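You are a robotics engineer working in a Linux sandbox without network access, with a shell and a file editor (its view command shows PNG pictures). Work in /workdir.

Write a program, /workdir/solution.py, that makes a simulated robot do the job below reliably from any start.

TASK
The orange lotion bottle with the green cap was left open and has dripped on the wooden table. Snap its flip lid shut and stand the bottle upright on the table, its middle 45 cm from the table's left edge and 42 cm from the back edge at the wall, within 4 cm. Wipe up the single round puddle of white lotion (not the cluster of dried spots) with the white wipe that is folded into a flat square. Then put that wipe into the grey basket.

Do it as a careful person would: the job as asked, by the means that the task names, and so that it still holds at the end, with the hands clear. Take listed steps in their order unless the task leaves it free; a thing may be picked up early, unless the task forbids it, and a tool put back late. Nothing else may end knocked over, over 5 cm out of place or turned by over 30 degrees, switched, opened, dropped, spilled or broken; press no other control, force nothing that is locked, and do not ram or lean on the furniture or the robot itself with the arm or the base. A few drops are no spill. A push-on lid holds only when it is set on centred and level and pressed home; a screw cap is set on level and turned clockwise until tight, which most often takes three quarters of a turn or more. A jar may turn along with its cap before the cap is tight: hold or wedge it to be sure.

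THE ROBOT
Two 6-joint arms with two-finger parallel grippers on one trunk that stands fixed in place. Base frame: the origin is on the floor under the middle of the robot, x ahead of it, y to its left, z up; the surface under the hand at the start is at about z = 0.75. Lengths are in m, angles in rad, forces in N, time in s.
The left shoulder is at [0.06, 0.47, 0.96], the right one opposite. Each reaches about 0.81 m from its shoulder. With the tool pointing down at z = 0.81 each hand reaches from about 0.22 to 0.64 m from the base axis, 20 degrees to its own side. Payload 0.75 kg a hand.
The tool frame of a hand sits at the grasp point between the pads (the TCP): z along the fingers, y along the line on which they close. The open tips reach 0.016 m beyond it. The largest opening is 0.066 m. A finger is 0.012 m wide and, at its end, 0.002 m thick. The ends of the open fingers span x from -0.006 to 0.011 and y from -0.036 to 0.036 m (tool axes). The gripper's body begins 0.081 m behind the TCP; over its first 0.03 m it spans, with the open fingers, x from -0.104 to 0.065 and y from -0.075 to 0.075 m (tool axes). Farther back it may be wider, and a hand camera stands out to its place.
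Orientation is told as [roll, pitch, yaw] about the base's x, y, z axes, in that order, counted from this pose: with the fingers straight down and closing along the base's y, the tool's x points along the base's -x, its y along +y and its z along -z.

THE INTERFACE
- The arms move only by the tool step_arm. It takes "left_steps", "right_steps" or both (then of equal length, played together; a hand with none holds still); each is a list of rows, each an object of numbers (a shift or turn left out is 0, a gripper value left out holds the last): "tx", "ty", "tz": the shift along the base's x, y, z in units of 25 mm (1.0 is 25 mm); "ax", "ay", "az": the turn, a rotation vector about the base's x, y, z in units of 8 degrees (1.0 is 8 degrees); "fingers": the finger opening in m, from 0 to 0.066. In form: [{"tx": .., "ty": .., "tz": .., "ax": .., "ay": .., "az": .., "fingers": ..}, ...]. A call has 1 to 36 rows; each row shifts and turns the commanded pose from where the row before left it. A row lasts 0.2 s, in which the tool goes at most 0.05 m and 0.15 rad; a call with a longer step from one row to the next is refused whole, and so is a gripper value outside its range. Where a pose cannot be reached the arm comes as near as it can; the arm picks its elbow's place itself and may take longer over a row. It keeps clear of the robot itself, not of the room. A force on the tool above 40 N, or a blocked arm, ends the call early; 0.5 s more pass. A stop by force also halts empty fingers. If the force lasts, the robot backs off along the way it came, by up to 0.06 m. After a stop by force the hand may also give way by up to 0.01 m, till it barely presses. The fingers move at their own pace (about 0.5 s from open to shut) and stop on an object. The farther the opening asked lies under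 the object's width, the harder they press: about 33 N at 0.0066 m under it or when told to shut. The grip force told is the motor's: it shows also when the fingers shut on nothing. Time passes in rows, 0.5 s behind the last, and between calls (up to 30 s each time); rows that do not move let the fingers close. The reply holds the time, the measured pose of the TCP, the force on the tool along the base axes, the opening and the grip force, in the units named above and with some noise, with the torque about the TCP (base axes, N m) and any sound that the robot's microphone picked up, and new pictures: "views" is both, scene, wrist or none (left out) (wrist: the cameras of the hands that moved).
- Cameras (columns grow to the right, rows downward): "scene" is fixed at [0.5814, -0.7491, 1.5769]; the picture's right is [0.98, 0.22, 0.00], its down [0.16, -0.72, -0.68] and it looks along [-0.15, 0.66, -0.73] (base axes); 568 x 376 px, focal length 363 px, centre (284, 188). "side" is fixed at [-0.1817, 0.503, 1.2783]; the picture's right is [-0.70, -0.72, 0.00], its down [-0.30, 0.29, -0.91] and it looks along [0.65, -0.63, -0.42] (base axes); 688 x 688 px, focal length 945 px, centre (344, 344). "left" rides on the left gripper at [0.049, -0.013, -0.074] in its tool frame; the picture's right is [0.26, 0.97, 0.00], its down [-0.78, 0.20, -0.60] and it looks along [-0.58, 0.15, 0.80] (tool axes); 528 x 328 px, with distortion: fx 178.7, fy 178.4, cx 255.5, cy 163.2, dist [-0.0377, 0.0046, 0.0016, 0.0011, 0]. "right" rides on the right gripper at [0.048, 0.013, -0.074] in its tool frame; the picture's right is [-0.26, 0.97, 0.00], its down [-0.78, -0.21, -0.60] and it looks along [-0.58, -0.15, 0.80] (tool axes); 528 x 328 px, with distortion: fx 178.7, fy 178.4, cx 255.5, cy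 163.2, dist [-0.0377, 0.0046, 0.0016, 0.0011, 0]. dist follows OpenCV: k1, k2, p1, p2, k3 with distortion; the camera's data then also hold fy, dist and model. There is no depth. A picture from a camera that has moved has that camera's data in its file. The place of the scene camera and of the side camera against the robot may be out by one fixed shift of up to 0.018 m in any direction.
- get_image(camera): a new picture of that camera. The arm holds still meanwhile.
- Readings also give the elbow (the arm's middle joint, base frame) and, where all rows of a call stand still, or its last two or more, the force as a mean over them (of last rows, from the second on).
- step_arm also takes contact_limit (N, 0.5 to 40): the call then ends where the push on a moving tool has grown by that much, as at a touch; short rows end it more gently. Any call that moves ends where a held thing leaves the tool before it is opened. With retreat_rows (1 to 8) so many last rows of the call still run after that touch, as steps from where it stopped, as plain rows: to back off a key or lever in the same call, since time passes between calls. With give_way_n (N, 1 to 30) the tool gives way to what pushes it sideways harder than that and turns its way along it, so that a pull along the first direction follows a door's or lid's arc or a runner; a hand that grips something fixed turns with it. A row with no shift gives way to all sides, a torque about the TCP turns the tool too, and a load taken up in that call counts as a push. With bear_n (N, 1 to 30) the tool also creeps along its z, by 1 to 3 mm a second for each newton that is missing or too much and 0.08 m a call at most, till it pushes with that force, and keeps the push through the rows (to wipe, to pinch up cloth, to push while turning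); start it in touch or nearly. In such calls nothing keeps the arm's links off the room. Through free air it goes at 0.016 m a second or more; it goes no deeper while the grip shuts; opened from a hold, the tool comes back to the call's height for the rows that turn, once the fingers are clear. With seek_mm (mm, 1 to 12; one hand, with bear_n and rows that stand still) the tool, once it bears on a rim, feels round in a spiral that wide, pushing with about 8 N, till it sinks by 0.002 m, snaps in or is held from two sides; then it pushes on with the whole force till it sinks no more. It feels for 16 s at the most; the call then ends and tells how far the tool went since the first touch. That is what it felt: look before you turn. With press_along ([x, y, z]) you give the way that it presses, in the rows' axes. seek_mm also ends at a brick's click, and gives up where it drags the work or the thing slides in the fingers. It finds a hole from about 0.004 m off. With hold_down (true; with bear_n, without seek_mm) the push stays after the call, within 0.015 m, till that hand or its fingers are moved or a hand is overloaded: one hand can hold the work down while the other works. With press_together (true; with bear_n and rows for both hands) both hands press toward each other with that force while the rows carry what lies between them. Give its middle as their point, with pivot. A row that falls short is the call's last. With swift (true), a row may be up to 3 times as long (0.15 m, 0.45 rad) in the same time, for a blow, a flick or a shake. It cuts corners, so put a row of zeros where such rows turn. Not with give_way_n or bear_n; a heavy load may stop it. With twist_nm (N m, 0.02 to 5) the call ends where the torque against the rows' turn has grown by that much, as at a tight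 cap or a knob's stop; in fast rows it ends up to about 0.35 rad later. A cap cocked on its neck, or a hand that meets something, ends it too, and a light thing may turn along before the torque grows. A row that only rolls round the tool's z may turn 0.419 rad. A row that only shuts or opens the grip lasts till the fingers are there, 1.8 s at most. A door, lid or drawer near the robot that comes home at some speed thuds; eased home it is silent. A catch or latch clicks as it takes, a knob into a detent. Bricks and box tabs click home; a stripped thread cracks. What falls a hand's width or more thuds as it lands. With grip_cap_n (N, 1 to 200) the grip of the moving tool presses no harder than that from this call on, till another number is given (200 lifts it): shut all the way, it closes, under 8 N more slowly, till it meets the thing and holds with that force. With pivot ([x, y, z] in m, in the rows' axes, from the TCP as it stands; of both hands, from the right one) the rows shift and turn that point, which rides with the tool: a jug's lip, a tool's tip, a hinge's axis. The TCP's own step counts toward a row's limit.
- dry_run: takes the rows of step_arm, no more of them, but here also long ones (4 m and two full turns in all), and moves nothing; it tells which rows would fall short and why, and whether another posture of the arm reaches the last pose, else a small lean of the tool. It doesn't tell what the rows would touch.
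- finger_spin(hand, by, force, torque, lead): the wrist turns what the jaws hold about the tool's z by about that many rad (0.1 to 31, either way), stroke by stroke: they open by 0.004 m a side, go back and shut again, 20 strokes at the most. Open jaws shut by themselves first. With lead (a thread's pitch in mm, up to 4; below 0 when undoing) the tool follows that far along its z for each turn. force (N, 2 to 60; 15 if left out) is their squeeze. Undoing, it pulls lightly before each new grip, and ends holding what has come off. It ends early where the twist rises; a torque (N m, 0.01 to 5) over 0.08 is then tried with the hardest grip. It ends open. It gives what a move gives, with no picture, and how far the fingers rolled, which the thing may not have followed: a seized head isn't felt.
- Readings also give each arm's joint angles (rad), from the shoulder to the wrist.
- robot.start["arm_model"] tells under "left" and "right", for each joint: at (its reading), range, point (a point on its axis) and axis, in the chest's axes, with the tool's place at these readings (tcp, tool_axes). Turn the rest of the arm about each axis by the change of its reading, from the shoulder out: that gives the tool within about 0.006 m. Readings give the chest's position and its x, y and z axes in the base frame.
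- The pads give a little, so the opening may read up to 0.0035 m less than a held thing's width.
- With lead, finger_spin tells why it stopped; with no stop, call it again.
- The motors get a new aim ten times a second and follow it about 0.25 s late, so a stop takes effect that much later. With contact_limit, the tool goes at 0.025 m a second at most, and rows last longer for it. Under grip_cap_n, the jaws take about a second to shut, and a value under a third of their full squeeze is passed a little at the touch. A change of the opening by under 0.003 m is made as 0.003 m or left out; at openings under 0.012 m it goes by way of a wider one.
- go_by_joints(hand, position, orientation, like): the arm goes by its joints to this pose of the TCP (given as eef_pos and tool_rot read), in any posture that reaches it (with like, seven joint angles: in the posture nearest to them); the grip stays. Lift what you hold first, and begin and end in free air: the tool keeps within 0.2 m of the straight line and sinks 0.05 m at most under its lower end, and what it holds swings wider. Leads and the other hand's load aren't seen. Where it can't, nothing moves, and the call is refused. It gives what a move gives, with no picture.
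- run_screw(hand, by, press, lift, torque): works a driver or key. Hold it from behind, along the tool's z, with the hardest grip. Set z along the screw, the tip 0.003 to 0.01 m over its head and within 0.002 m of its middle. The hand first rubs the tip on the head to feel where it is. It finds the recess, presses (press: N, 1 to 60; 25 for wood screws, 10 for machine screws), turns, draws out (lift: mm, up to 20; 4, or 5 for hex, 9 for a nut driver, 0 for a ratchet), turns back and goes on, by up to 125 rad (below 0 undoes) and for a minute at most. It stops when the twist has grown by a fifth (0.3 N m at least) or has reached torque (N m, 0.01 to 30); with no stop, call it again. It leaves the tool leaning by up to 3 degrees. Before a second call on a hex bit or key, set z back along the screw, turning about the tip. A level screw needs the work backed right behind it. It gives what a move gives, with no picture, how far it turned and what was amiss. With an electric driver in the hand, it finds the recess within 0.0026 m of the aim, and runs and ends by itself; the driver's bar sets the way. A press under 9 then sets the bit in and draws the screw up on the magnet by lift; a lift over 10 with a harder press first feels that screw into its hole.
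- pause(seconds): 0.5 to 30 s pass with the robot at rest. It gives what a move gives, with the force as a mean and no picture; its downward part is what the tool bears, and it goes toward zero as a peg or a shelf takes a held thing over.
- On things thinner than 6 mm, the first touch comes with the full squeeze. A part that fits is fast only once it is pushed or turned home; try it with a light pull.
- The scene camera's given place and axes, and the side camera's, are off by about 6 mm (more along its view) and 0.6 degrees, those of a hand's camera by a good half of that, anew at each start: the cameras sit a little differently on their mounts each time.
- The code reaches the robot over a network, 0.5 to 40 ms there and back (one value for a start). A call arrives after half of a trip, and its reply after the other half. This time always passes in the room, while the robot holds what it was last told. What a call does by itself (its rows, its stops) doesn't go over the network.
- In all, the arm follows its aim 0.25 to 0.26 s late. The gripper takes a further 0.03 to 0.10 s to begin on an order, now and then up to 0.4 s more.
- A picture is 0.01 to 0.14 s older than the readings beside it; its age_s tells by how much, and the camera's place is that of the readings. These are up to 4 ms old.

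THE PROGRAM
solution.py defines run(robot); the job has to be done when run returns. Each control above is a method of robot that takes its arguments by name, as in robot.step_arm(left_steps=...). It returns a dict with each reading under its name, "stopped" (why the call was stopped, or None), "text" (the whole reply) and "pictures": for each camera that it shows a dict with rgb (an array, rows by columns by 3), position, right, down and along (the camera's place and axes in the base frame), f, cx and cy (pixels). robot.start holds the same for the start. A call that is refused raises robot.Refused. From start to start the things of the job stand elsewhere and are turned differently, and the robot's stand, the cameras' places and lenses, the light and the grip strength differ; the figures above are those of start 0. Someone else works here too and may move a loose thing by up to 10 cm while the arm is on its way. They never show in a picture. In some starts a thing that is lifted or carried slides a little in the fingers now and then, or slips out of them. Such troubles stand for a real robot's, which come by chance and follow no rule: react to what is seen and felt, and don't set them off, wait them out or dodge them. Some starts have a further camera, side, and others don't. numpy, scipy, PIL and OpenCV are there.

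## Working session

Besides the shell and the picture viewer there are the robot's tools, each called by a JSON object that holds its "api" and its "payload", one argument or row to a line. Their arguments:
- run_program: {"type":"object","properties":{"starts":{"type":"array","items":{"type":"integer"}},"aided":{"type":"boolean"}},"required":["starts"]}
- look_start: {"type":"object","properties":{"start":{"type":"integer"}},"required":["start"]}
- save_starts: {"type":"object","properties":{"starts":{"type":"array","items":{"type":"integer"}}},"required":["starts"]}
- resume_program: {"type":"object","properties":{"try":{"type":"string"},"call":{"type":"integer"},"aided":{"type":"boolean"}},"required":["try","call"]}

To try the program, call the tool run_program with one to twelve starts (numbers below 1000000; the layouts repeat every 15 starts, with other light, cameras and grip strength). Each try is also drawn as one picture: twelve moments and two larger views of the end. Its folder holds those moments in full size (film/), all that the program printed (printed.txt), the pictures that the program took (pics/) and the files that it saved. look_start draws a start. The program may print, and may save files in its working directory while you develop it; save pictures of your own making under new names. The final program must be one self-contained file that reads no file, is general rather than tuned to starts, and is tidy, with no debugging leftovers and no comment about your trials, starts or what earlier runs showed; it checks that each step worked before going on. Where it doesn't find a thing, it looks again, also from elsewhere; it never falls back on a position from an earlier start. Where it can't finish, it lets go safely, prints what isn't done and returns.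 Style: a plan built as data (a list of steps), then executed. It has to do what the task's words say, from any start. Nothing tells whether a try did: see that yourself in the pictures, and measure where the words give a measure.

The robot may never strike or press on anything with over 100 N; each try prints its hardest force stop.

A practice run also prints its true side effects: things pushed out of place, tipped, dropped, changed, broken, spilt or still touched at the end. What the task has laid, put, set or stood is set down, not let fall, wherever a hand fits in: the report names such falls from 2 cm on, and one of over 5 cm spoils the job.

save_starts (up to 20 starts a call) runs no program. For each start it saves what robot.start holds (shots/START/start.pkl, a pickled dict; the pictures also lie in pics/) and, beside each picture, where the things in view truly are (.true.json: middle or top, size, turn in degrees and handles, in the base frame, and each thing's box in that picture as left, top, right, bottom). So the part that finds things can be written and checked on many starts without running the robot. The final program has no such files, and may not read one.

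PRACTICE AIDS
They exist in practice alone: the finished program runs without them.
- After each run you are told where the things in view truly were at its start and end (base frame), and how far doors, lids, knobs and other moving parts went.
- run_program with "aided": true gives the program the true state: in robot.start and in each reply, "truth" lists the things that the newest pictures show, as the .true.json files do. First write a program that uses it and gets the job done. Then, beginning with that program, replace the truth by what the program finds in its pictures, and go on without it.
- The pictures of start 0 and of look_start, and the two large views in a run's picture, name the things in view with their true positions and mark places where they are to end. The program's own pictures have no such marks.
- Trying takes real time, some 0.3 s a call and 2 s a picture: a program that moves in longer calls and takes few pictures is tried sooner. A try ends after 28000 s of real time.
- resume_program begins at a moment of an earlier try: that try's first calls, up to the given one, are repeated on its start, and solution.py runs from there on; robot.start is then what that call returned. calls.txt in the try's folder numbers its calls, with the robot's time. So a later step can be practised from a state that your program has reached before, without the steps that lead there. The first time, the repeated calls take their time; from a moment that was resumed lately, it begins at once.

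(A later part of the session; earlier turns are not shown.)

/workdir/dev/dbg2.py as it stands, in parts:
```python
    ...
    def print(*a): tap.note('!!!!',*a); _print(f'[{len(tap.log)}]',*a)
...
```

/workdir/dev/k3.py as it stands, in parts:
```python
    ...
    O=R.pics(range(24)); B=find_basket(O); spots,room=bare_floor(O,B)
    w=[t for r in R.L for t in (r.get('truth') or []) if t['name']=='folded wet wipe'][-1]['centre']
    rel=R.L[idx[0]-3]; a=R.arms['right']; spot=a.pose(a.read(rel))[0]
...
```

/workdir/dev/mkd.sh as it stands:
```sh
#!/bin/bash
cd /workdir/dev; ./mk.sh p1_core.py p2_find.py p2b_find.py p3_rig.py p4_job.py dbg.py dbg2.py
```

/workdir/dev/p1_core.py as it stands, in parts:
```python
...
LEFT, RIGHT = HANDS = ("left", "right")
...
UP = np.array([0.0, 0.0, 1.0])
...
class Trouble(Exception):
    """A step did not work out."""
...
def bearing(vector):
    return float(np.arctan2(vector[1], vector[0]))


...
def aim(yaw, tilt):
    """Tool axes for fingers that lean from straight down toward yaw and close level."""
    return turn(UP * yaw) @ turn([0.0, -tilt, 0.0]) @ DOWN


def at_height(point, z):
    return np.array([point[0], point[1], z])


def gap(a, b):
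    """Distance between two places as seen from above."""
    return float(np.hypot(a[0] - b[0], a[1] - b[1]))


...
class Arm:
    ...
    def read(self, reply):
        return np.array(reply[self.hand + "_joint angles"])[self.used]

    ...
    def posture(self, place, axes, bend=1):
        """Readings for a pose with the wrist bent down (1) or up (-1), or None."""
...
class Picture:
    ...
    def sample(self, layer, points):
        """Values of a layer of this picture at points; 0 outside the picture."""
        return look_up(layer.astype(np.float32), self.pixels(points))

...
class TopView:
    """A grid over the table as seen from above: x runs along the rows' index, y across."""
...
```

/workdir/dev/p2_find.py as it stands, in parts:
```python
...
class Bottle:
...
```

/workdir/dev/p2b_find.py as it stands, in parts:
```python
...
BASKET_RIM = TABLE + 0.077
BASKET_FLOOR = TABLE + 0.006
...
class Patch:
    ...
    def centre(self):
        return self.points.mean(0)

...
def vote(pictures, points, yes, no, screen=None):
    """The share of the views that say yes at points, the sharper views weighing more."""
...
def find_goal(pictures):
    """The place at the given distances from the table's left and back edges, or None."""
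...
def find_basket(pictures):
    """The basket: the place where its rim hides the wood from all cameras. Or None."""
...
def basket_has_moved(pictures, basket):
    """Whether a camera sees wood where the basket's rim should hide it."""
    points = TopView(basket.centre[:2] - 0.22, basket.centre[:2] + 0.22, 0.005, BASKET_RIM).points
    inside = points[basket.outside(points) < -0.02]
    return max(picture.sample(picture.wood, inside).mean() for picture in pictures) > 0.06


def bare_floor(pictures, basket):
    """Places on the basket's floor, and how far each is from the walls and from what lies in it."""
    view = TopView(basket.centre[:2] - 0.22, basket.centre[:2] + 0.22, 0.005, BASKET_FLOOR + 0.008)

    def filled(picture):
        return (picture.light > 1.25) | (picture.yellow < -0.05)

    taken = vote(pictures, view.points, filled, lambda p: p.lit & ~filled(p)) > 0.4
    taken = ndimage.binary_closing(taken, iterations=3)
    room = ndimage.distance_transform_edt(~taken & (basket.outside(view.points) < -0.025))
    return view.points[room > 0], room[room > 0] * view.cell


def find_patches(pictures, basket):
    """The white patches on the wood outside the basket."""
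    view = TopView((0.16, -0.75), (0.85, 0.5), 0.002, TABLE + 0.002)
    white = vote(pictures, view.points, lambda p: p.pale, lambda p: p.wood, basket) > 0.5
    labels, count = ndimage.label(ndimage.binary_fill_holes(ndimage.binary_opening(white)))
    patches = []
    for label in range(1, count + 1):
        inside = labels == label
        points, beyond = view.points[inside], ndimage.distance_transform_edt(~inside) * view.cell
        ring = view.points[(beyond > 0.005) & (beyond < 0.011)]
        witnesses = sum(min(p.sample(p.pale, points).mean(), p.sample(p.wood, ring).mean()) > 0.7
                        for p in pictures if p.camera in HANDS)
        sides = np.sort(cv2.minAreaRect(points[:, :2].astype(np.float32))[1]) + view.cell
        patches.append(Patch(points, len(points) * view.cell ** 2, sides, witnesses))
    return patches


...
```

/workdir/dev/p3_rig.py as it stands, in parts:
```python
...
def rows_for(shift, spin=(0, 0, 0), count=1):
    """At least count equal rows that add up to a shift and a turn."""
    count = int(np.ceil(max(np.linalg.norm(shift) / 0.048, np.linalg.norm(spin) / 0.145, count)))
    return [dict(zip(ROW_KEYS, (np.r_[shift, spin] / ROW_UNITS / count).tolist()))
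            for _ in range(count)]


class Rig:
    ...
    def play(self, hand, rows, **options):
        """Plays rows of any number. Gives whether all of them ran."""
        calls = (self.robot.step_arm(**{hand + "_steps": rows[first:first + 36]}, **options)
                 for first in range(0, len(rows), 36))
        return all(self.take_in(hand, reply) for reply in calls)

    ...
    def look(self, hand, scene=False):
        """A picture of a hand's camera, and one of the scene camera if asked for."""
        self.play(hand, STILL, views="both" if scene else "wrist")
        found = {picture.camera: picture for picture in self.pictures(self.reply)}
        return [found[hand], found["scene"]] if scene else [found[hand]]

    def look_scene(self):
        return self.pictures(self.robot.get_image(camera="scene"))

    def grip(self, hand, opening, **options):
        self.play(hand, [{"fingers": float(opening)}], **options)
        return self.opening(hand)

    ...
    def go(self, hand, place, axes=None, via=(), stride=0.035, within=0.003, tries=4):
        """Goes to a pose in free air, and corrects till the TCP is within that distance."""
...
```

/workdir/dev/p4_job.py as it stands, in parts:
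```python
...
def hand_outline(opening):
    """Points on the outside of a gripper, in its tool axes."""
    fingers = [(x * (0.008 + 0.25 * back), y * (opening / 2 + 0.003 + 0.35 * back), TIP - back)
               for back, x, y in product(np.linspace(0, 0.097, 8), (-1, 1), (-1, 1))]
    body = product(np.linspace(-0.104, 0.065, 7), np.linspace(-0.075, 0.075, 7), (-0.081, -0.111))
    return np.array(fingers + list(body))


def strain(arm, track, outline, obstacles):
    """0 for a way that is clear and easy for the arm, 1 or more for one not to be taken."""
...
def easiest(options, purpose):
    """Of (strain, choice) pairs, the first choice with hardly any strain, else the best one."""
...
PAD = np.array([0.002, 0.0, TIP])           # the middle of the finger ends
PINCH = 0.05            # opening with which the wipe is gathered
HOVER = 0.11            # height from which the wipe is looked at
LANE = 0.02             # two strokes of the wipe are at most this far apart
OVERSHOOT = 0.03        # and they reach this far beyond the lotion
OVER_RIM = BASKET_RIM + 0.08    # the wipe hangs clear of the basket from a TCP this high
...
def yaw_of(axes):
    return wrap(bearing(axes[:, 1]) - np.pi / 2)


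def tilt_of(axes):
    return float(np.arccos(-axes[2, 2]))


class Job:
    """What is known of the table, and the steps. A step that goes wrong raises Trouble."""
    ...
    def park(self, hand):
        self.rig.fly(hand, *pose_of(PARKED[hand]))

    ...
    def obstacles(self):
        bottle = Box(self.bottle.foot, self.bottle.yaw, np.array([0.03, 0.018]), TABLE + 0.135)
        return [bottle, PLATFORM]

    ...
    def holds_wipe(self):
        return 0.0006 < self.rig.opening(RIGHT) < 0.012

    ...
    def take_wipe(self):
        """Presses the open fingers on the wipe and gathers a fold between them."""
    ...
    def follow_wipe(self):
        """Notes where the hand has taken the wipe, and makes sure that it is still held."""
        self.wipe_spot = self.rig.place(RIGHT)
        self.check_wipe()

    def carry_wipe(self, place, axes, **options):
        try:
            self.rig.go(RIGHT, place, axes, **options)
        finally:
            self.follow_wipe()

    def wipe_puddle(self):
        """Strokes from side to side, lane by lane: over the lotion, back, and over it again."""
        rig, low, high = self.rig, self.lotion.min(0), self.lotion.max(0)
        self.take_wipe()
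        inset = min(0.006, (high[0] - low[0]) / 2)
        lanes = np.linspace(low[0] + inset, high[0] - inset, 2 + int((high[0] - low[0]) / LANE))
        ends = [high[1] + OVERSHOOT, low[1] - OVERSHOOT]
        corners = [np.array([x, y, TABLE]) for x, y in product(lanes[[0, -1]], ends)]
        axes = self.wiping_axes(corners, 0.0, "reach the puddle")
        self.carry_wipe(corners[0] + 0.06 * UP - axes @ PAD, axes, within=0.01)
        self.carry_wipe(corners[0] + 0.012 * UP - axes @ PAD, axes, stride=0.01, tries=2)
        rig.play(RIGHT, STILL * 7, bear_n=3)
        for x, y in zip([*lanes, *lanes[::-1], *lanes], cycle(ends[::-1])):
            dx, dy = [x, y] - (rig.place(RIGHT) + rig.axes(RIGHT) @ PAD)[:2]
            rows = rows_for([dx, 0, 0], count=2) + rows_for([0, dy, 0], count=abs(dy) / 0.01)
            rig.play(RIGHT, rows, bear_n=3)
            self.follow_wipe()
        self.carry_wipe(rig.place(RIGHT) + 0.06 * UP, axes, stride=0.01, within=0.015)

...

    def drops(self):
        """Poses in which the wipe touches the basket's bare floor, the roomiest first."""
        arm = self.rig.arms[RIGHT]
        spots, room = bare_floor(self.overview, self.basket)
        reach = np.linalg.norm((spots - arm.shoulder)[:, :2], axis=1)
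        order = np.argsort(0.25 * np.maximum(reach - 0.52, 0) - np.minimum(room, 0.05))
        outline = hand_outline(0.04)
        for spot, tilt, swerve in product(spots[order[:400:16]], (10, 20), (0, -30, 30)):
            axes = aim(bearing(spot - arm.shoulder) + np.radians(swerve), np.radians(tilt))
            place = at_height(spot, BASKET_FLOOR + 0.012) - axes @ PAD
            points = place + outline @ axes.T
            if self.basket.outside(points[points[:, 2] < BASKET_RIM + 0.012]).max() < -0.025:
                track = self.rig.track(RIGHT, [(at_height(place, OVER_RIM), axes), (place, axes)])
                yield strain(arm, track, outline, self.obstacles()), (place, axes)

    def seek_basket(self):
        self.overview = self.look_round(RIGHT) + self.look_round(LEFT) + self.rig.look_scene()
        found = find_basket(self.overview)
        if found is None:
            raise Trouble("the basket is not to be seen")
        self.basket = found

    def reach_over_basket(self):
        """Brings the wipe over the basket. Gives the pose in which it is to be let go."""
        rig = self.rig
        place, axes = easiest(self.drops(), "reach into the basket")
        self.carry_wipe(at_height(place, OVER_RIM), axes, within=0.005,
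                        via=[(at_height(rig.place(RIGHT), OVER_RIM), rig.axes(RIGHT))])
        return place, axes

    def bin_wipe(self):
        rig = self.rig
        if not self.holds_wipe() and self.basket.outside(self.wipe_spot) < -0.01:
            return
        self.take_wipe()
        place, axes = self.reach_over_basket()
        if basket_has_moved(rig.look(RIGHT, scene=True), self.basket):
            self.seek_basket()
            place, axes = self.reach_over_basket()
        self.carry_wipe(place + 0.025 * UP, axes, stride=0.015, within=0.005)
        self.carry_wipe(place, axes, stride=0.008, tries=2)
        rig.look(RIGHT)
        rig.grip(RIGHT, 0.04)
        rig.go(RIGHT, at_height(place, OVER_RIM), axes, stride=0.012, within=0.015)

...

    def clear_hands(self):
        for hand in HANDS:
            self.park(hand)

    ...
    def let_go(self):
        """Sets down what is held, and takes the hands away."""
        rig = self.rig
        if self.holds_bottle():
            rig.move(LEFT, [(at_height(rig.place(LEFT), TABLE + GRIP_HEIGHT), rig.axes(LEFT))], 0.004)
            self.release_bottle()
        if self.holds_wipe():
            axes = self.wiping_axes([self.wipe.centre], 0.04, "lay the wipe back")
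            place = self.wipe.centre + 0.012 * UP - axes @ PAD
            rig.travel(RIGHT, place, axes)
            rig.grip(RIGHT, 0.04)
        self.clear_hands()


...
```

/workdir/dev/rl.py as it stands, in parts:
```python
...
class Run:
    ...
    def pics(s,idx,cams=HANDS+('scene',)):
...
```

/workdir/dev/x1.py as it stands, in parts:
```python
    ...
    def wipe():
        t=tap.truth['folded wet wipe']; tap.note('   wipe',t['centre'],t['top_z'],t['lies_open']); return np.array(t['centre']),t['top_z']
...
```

View /workdir/view/a.png

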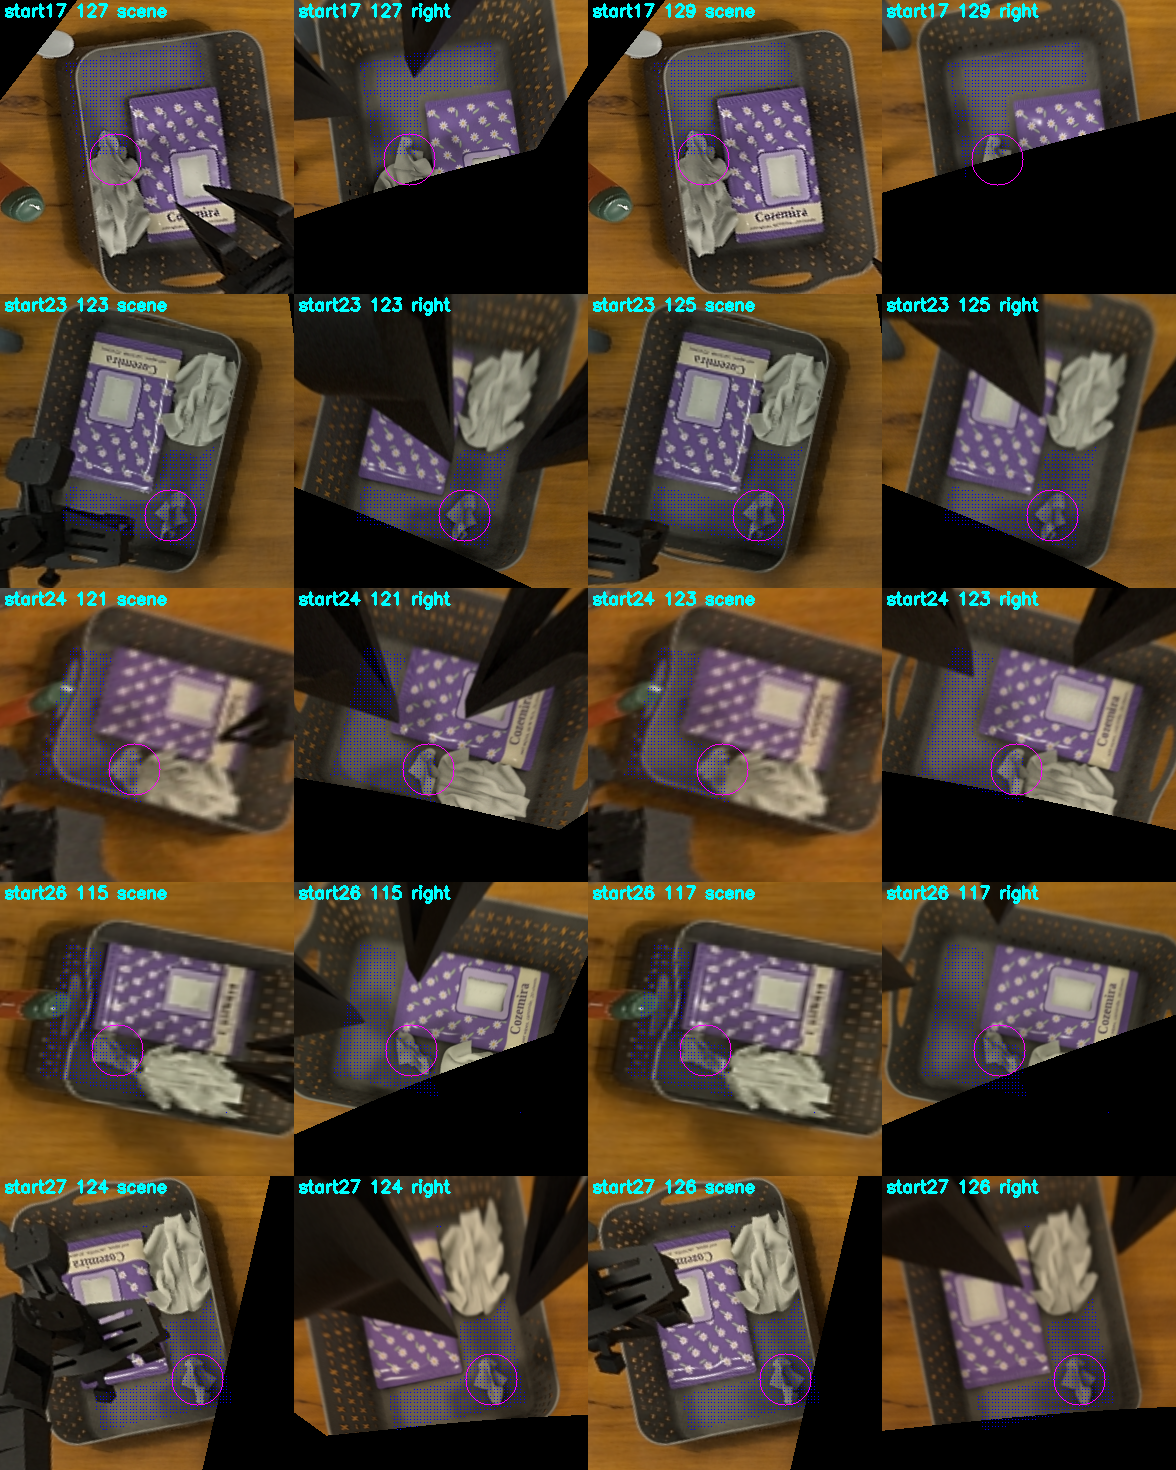

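```bash
cd /workdir/dev; python - <<'EOF'
def edit(f):
    global s,name
    name=f; s=open(f).read()
def sub(a,b,new):
    global s
    i=s.index(a); j=s.index(b,i); s=s[:i]+new+s[j:]
def rep(a,b):
    global s
    assert a in s,a; s=s.replace(a,b)
def save(): open(name,'w').write(s)
edit('p2b_find.py')
sub("def bare_floor(","def find_patches",'''def basket_floor(pictures, basket):
    """Places on the basket's floor, and how far each is from the walls and from what lies in it."""
    view = TopView(basket.centre[:2] - 0.22, basket.centre[:2] + 0.22, 0.005, BASKET_FLOOR + 0.008)

    def filled(picture):
        return (picture.light > 1.25) | (picture.yellow < -0.05)

    taken = vote(pictures, view.points, filled, lambda p: p.lit & ~filled(p)) > 0.4
    taken, outside = ndimage.binary_closing(taken, iterations=3), basket.outside(view.points)
    room = ndimage.distance_transform_edt(~taken & (outside < -0.025)) * view.cell
    chosen = outside[::4, ::4] < -0.055
    return view.points[::4, ::4][chosen], room[::4, ::4][chosen]


def changed_area(before, after, basket, near):
    """How much of the basket's inside round a place differs between two pictures of one camera."""
    view = TopView(near[:2] - 0.05, near[:2] + 0.05, 0.003, BASKET_FLOOR + 0.01)
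    points = view.points[basket.outside(view.points) < -0.02]
    old, new = (np.log(p.sample(p.light, points) + 0.1) for p in (before, after))
    return (np.abs(new - old) > 0.2).sum() * view.cell ** 2


''')
save()
edit('p4_job.py')
sub("    def drops(self","    def seek_basket",'''    def drops(self):
        """Poses in which the wipe rests in the basket, best of all on its bare floor."""
        arm, outline = self.rig.arms[RIGHT], hand_outline(LOOSE)
        spots, room = basket_floor(self.overview, self.basket)
        crowding = 10 * np.maximum(0.04 - room, 0)
        reach = np.linalg.norm((spots - arm.shoulder)[:, :2], axis=1)
        order = np.argsort(crowding + 2 * np.maximum(reach - 0.55, 0))
        for i, tilt, swerve in product(order[:40], (12, 25, 38), (0, -30, 30)):
            axes = aim(bearing(spots[i] - arm.shoulder) + np.radians(swerve), np.radians(tilt))
            place = at_height(spots[i], BASKET_FLOOR + (0.012 if room[i] > 0.015 else 0.028))
            place -= axes @ PAD
            points = place + outline @ axes.T
            if self.basket.outside(points[points[:, 2] < BASKET_RIM + 0.015]).max() < -0.025:
                track = self.rig.track(RIGHT, [(at_height(place, OVER_RIM), axes), (place, axes)])
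                cost = strain(arm, track, outline, self.obstacles())
                yield max(cost, crowding[i] + cost / 2), (place, axes)

''')
sub("    def bin_wipe(self","    def clear_hands",'''    def wipe_in_basket(self):
        """Whether something new lies in the basket where the wipe left the fingers."""
        self.park(RIGHT)
        before, after = self.overview[-1], self.rig.look_scene()[0]
        return changed_area(before, after, self.basket, self.wipe_spot) > 0.0003

    def bin_wipe(self):
        rig = self.rig
        if not self.holds_wipe() and self.wipe_in_basket():
            return
        self.take_wipe()
        place, axes = self.reach_over_basket()
        if basket_has_moved(rig.look(RIGHT, scene=True), self.basket):
            self.seek_basket()
            place, axes = self.reach_over_basket()
        self.carry_wipe(place + 0.025 * UP, axes, stride=0.015, within=0.005)
        self.carry_wipe(place, axes, stride=0.008, tries=2)
        rig.grip(RIGHT, LOOSE)
        rig.go(RIGHT, at_height(place, OVER_RIM), axes, stride=0.012, within=0.015)

    def check_basket(self):
        if not self.wipe_in_basket():
            raise Trouble("the wipe is not to be seen in the basket")

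''')
rep('''HOVER = 0.11 ''','''LOOSE = 0.035           # opening with which it is let go
HOVER = 0.11 ''')
rep("[self.wipe.centre], 0.04,","[self.wipe.centre], LOOSE,")
rep("rig.grip(RIGHT, 0.04)","rig.grip(RIGHT, LOOSE)")
rep('''        for x, y in zip([*lanes, *lanes[::-1], *lanes], cycle(ends[::-1])):
            dx, dy = [x, y] - (rig.place(RIGHT) + rig.axes(RIGHT) @ PAD)[:2]
            rows = rows_for([dx, 0, 0], count=2) + rows_for([0, dy, 0], count=abs(dy) / 0.01)
            rig.play(RIGHT, rows, bear_n=3)
            self.follow_wipe()
''','''        pad = corners[0]
        for x, y in zip([*lanes, *lanes[::-1], *lanes], cycle(ends[::-1])):
            rows = (rows_for([x - pad[0], 0, 0], count=2)
                    + rows_for([0, y - pad[1], 0], count=abs(y - pad[1]) / 0.01))
            whole = rig.play(RIGHT, rows, bear_n=3)
            pad = (x, y) if whole else rig.place(RIGHT) + rig.axes(RIGHT) @ PAD
            self.follow_wipe()
''')
rep("OVERSHOOT = 0.03 ","OVERSHOOT = 0.025")
save()
EOF
./mkd.sh; cat > k4.py <<'EOF'
from rl import *
import time,re
for f in('p3_rig.py','p4_job.py'): exec(open(f).read())
class Fake:
    def __init__(s,R): s.start=R.L[0]
for name in sys.argv[1:]:
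    R=Run(name); O=R.pics(range(24)); B=find_basket(O); J=Job(Fake(R)); J.rig.arms=R.arms; J.overview=O; J.basket=B
    g=find_goal(O); J.bottle=Bottle(g,-1.0,0); a=R.arms['right']; a.joints=a.posture(np.array([0.28,g[1]-0.08,0.89]),aim(0.17,0.14))
    t=time.time(); seen=[]
    def gen():
        for o in J.drops(): seen.append(o[0]); yield o
    try:
        place,axes=easiest(gen(),'x'); spots,room=basket_floor(O,B); k=np.argmin(np.linalg.norm((spots-place-axes@PAD)[:,:2],axis=1))
        out=(place.round(3),'tilt',round(np.degrees(tilt_of(axes))),'yaw',round(np.degrees(yaw_of(axes))),'room',room[k].round(3),'cost',round(min(seen),2),len(seen),round(time.time()-t,1))
    except Trouble: out=('NONE',)
    print(name,B.centre[:2].round(2),round(np.degrees(B.yaw)),*out)
    if name.startswith('013') and '21' not in name:
        sc=[p for p in R.pics(range(len(R.L)),('scene',))]; w=np.array([t for r in R.L for t in (r.get('truth') or []) if t['name']=='folded wet wipe'][-1]['centre'])
        ch=[changed_area(O[-1],sc[-1],B,s)*1e4 for s in spots if gap(s,w)>0.11]
        print('     changed cm2',round(changed_area(O[-1],sc[-1],B,w)*1e4,1),'elsewhere max',round(max(ch),1),O[-1].camera)
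EOF
python k4.py 013_start17 013_start21 013_start23 013_start24 013_start26 013_start27 009_start13 011_start3 012_start0 012_start1 012_start4 012_start5 012_start7 012_start10
```

```text
built
013_start17 [ 0.61 -0.2 ] 9 [ 0.598 -0.164  0.782] tilt 38 yaw 30 room 0.018 cost 0.22 168 1.2
     changed cm2 22.0 elsewhere max 1.8 scene
013_start21 [ 0.66 -0.25] 171 [ 0.539 -0.29   0.8  ] tilt 12 yaw -9 room 0.0 cost 0.4 157 1.3
013_start23 [ 0.63 -0.25] 168 [ 0.524 -0.295  0.784] tilt 12 yaw -9 room 0.043 cost 0.0 1 0.0
     changed cm2 99.1 elsewhere max 104.0 left
013_start24 [ 0.56 -0.19] 75 [ 0.499 -0.17   0.8  ] tilt 12 yaw 4 room 0.015 cost 0.3 119 0.9
     changed cm2 23.0 elsewhere max 9.5 scene
013_start26 [ 0.54 -0.18] 78 [ 0.499 -0.141  0.784] tilt 12 yaw 37 room 0.027 cost 0.24 126 0.9
     changed cm2 104.0 elsewhere max 104.0 left
013_start27 [ 0.64 -0.22] 12 [ 0.554 -0.285  0.784] tilt 12 yaw 21 room 0.032 cost 0.08 3 0.1
     changed cm2 88.9 elsewhere max 104.0 left
009_start13 [ 0.69 -0.12] 3 [ 0.601 -0.143  0.799] tilt 25 yaw 31 room 0.005 cost 0.75 134 1.1
011_start3 [ 0.56 -0.25] 105 [ 0.61  -0.348  0.783] tilt 25 yaw -18 room 0.04 cost 0.0 1 0.0
012_start0 [ 0.57 -0.29] 174 [ 0.6   -0.237  0.782] tilt 38 yaw 54 room 0.04 cost 0.13 170 1.5
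012_start1 [ 0.57 -0.29] 78 [ 0.529 -0.23   0.784] tilt 12 yaw -3 room 0.03 cost 0.1 4 0.1
012_start4 [ 0.65 -0.19] 30 [ 0.582 -0.254  0.799] tilt 25 yaw 53 room 0.0 cost 0.45 141 1.1
012_start5 [ 0.73 -0.33] 6 [ 0.645 -0.391  0.799] tilt 25 yaw 8 room 0.0 cost 0.48 134 1.2
012_start7 [ 0.68 -0.2 ] 129 [ 0.611 -0.207  0.799] tilt 25 yaw 26 room 0.0 cost 0.61 147 1.3
012_start10 [ 0.51 -0.28] 96 [ 0.58  -0.378  0.783] tilt 25 yaw -20 room 0.04 cost 0.0 1 0.0
```

```bash
cd /workdir/dev; sed -i 's/else 0.028))/else 0.022))/; s/self.wipe_spot) > 0.0003/self.wipe_spot) > 0.0007/' p4_job.py; sed -i 's/O=R.pics(range(24));/O=R.pics(range(24)); O=O[:[k for k,p in enumerate(O) if p.camera=="scene"][1]+1];/' k4.py; ./mkd.sh; python k4.py 013_start17 013_start23 013_start24 013_start26 013_start27 009_start13
```

```text
built
013_start17 [ 0.61 -0.2 ] 9 [ 0.598 -0.164  0.782] tilt 38 yaw 30 room 0.018 cost 0.22 117 0.9
     changed cm2 22.0 elsewhere max 1.8 sceneTraceback (most recent call last):
  File "/workdir/dev/k4.py", line 7, in <module>
    R=Run(name); O=R.pics(range(24)); O=O[:[k for k,p in enumerate(O) if p.camera=="scene"][1]+1]; B=find_basket(O); J=Job(Fake(R)); J.rig.arms=R.arms; J.overview=O; J.basket=B
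                                           ~~~~~~~~~~~~~~~~~~~~~~~~~~~~~~~~~~~~~~~~~~~~~~~~^^^
IndexError: list index out of range
```

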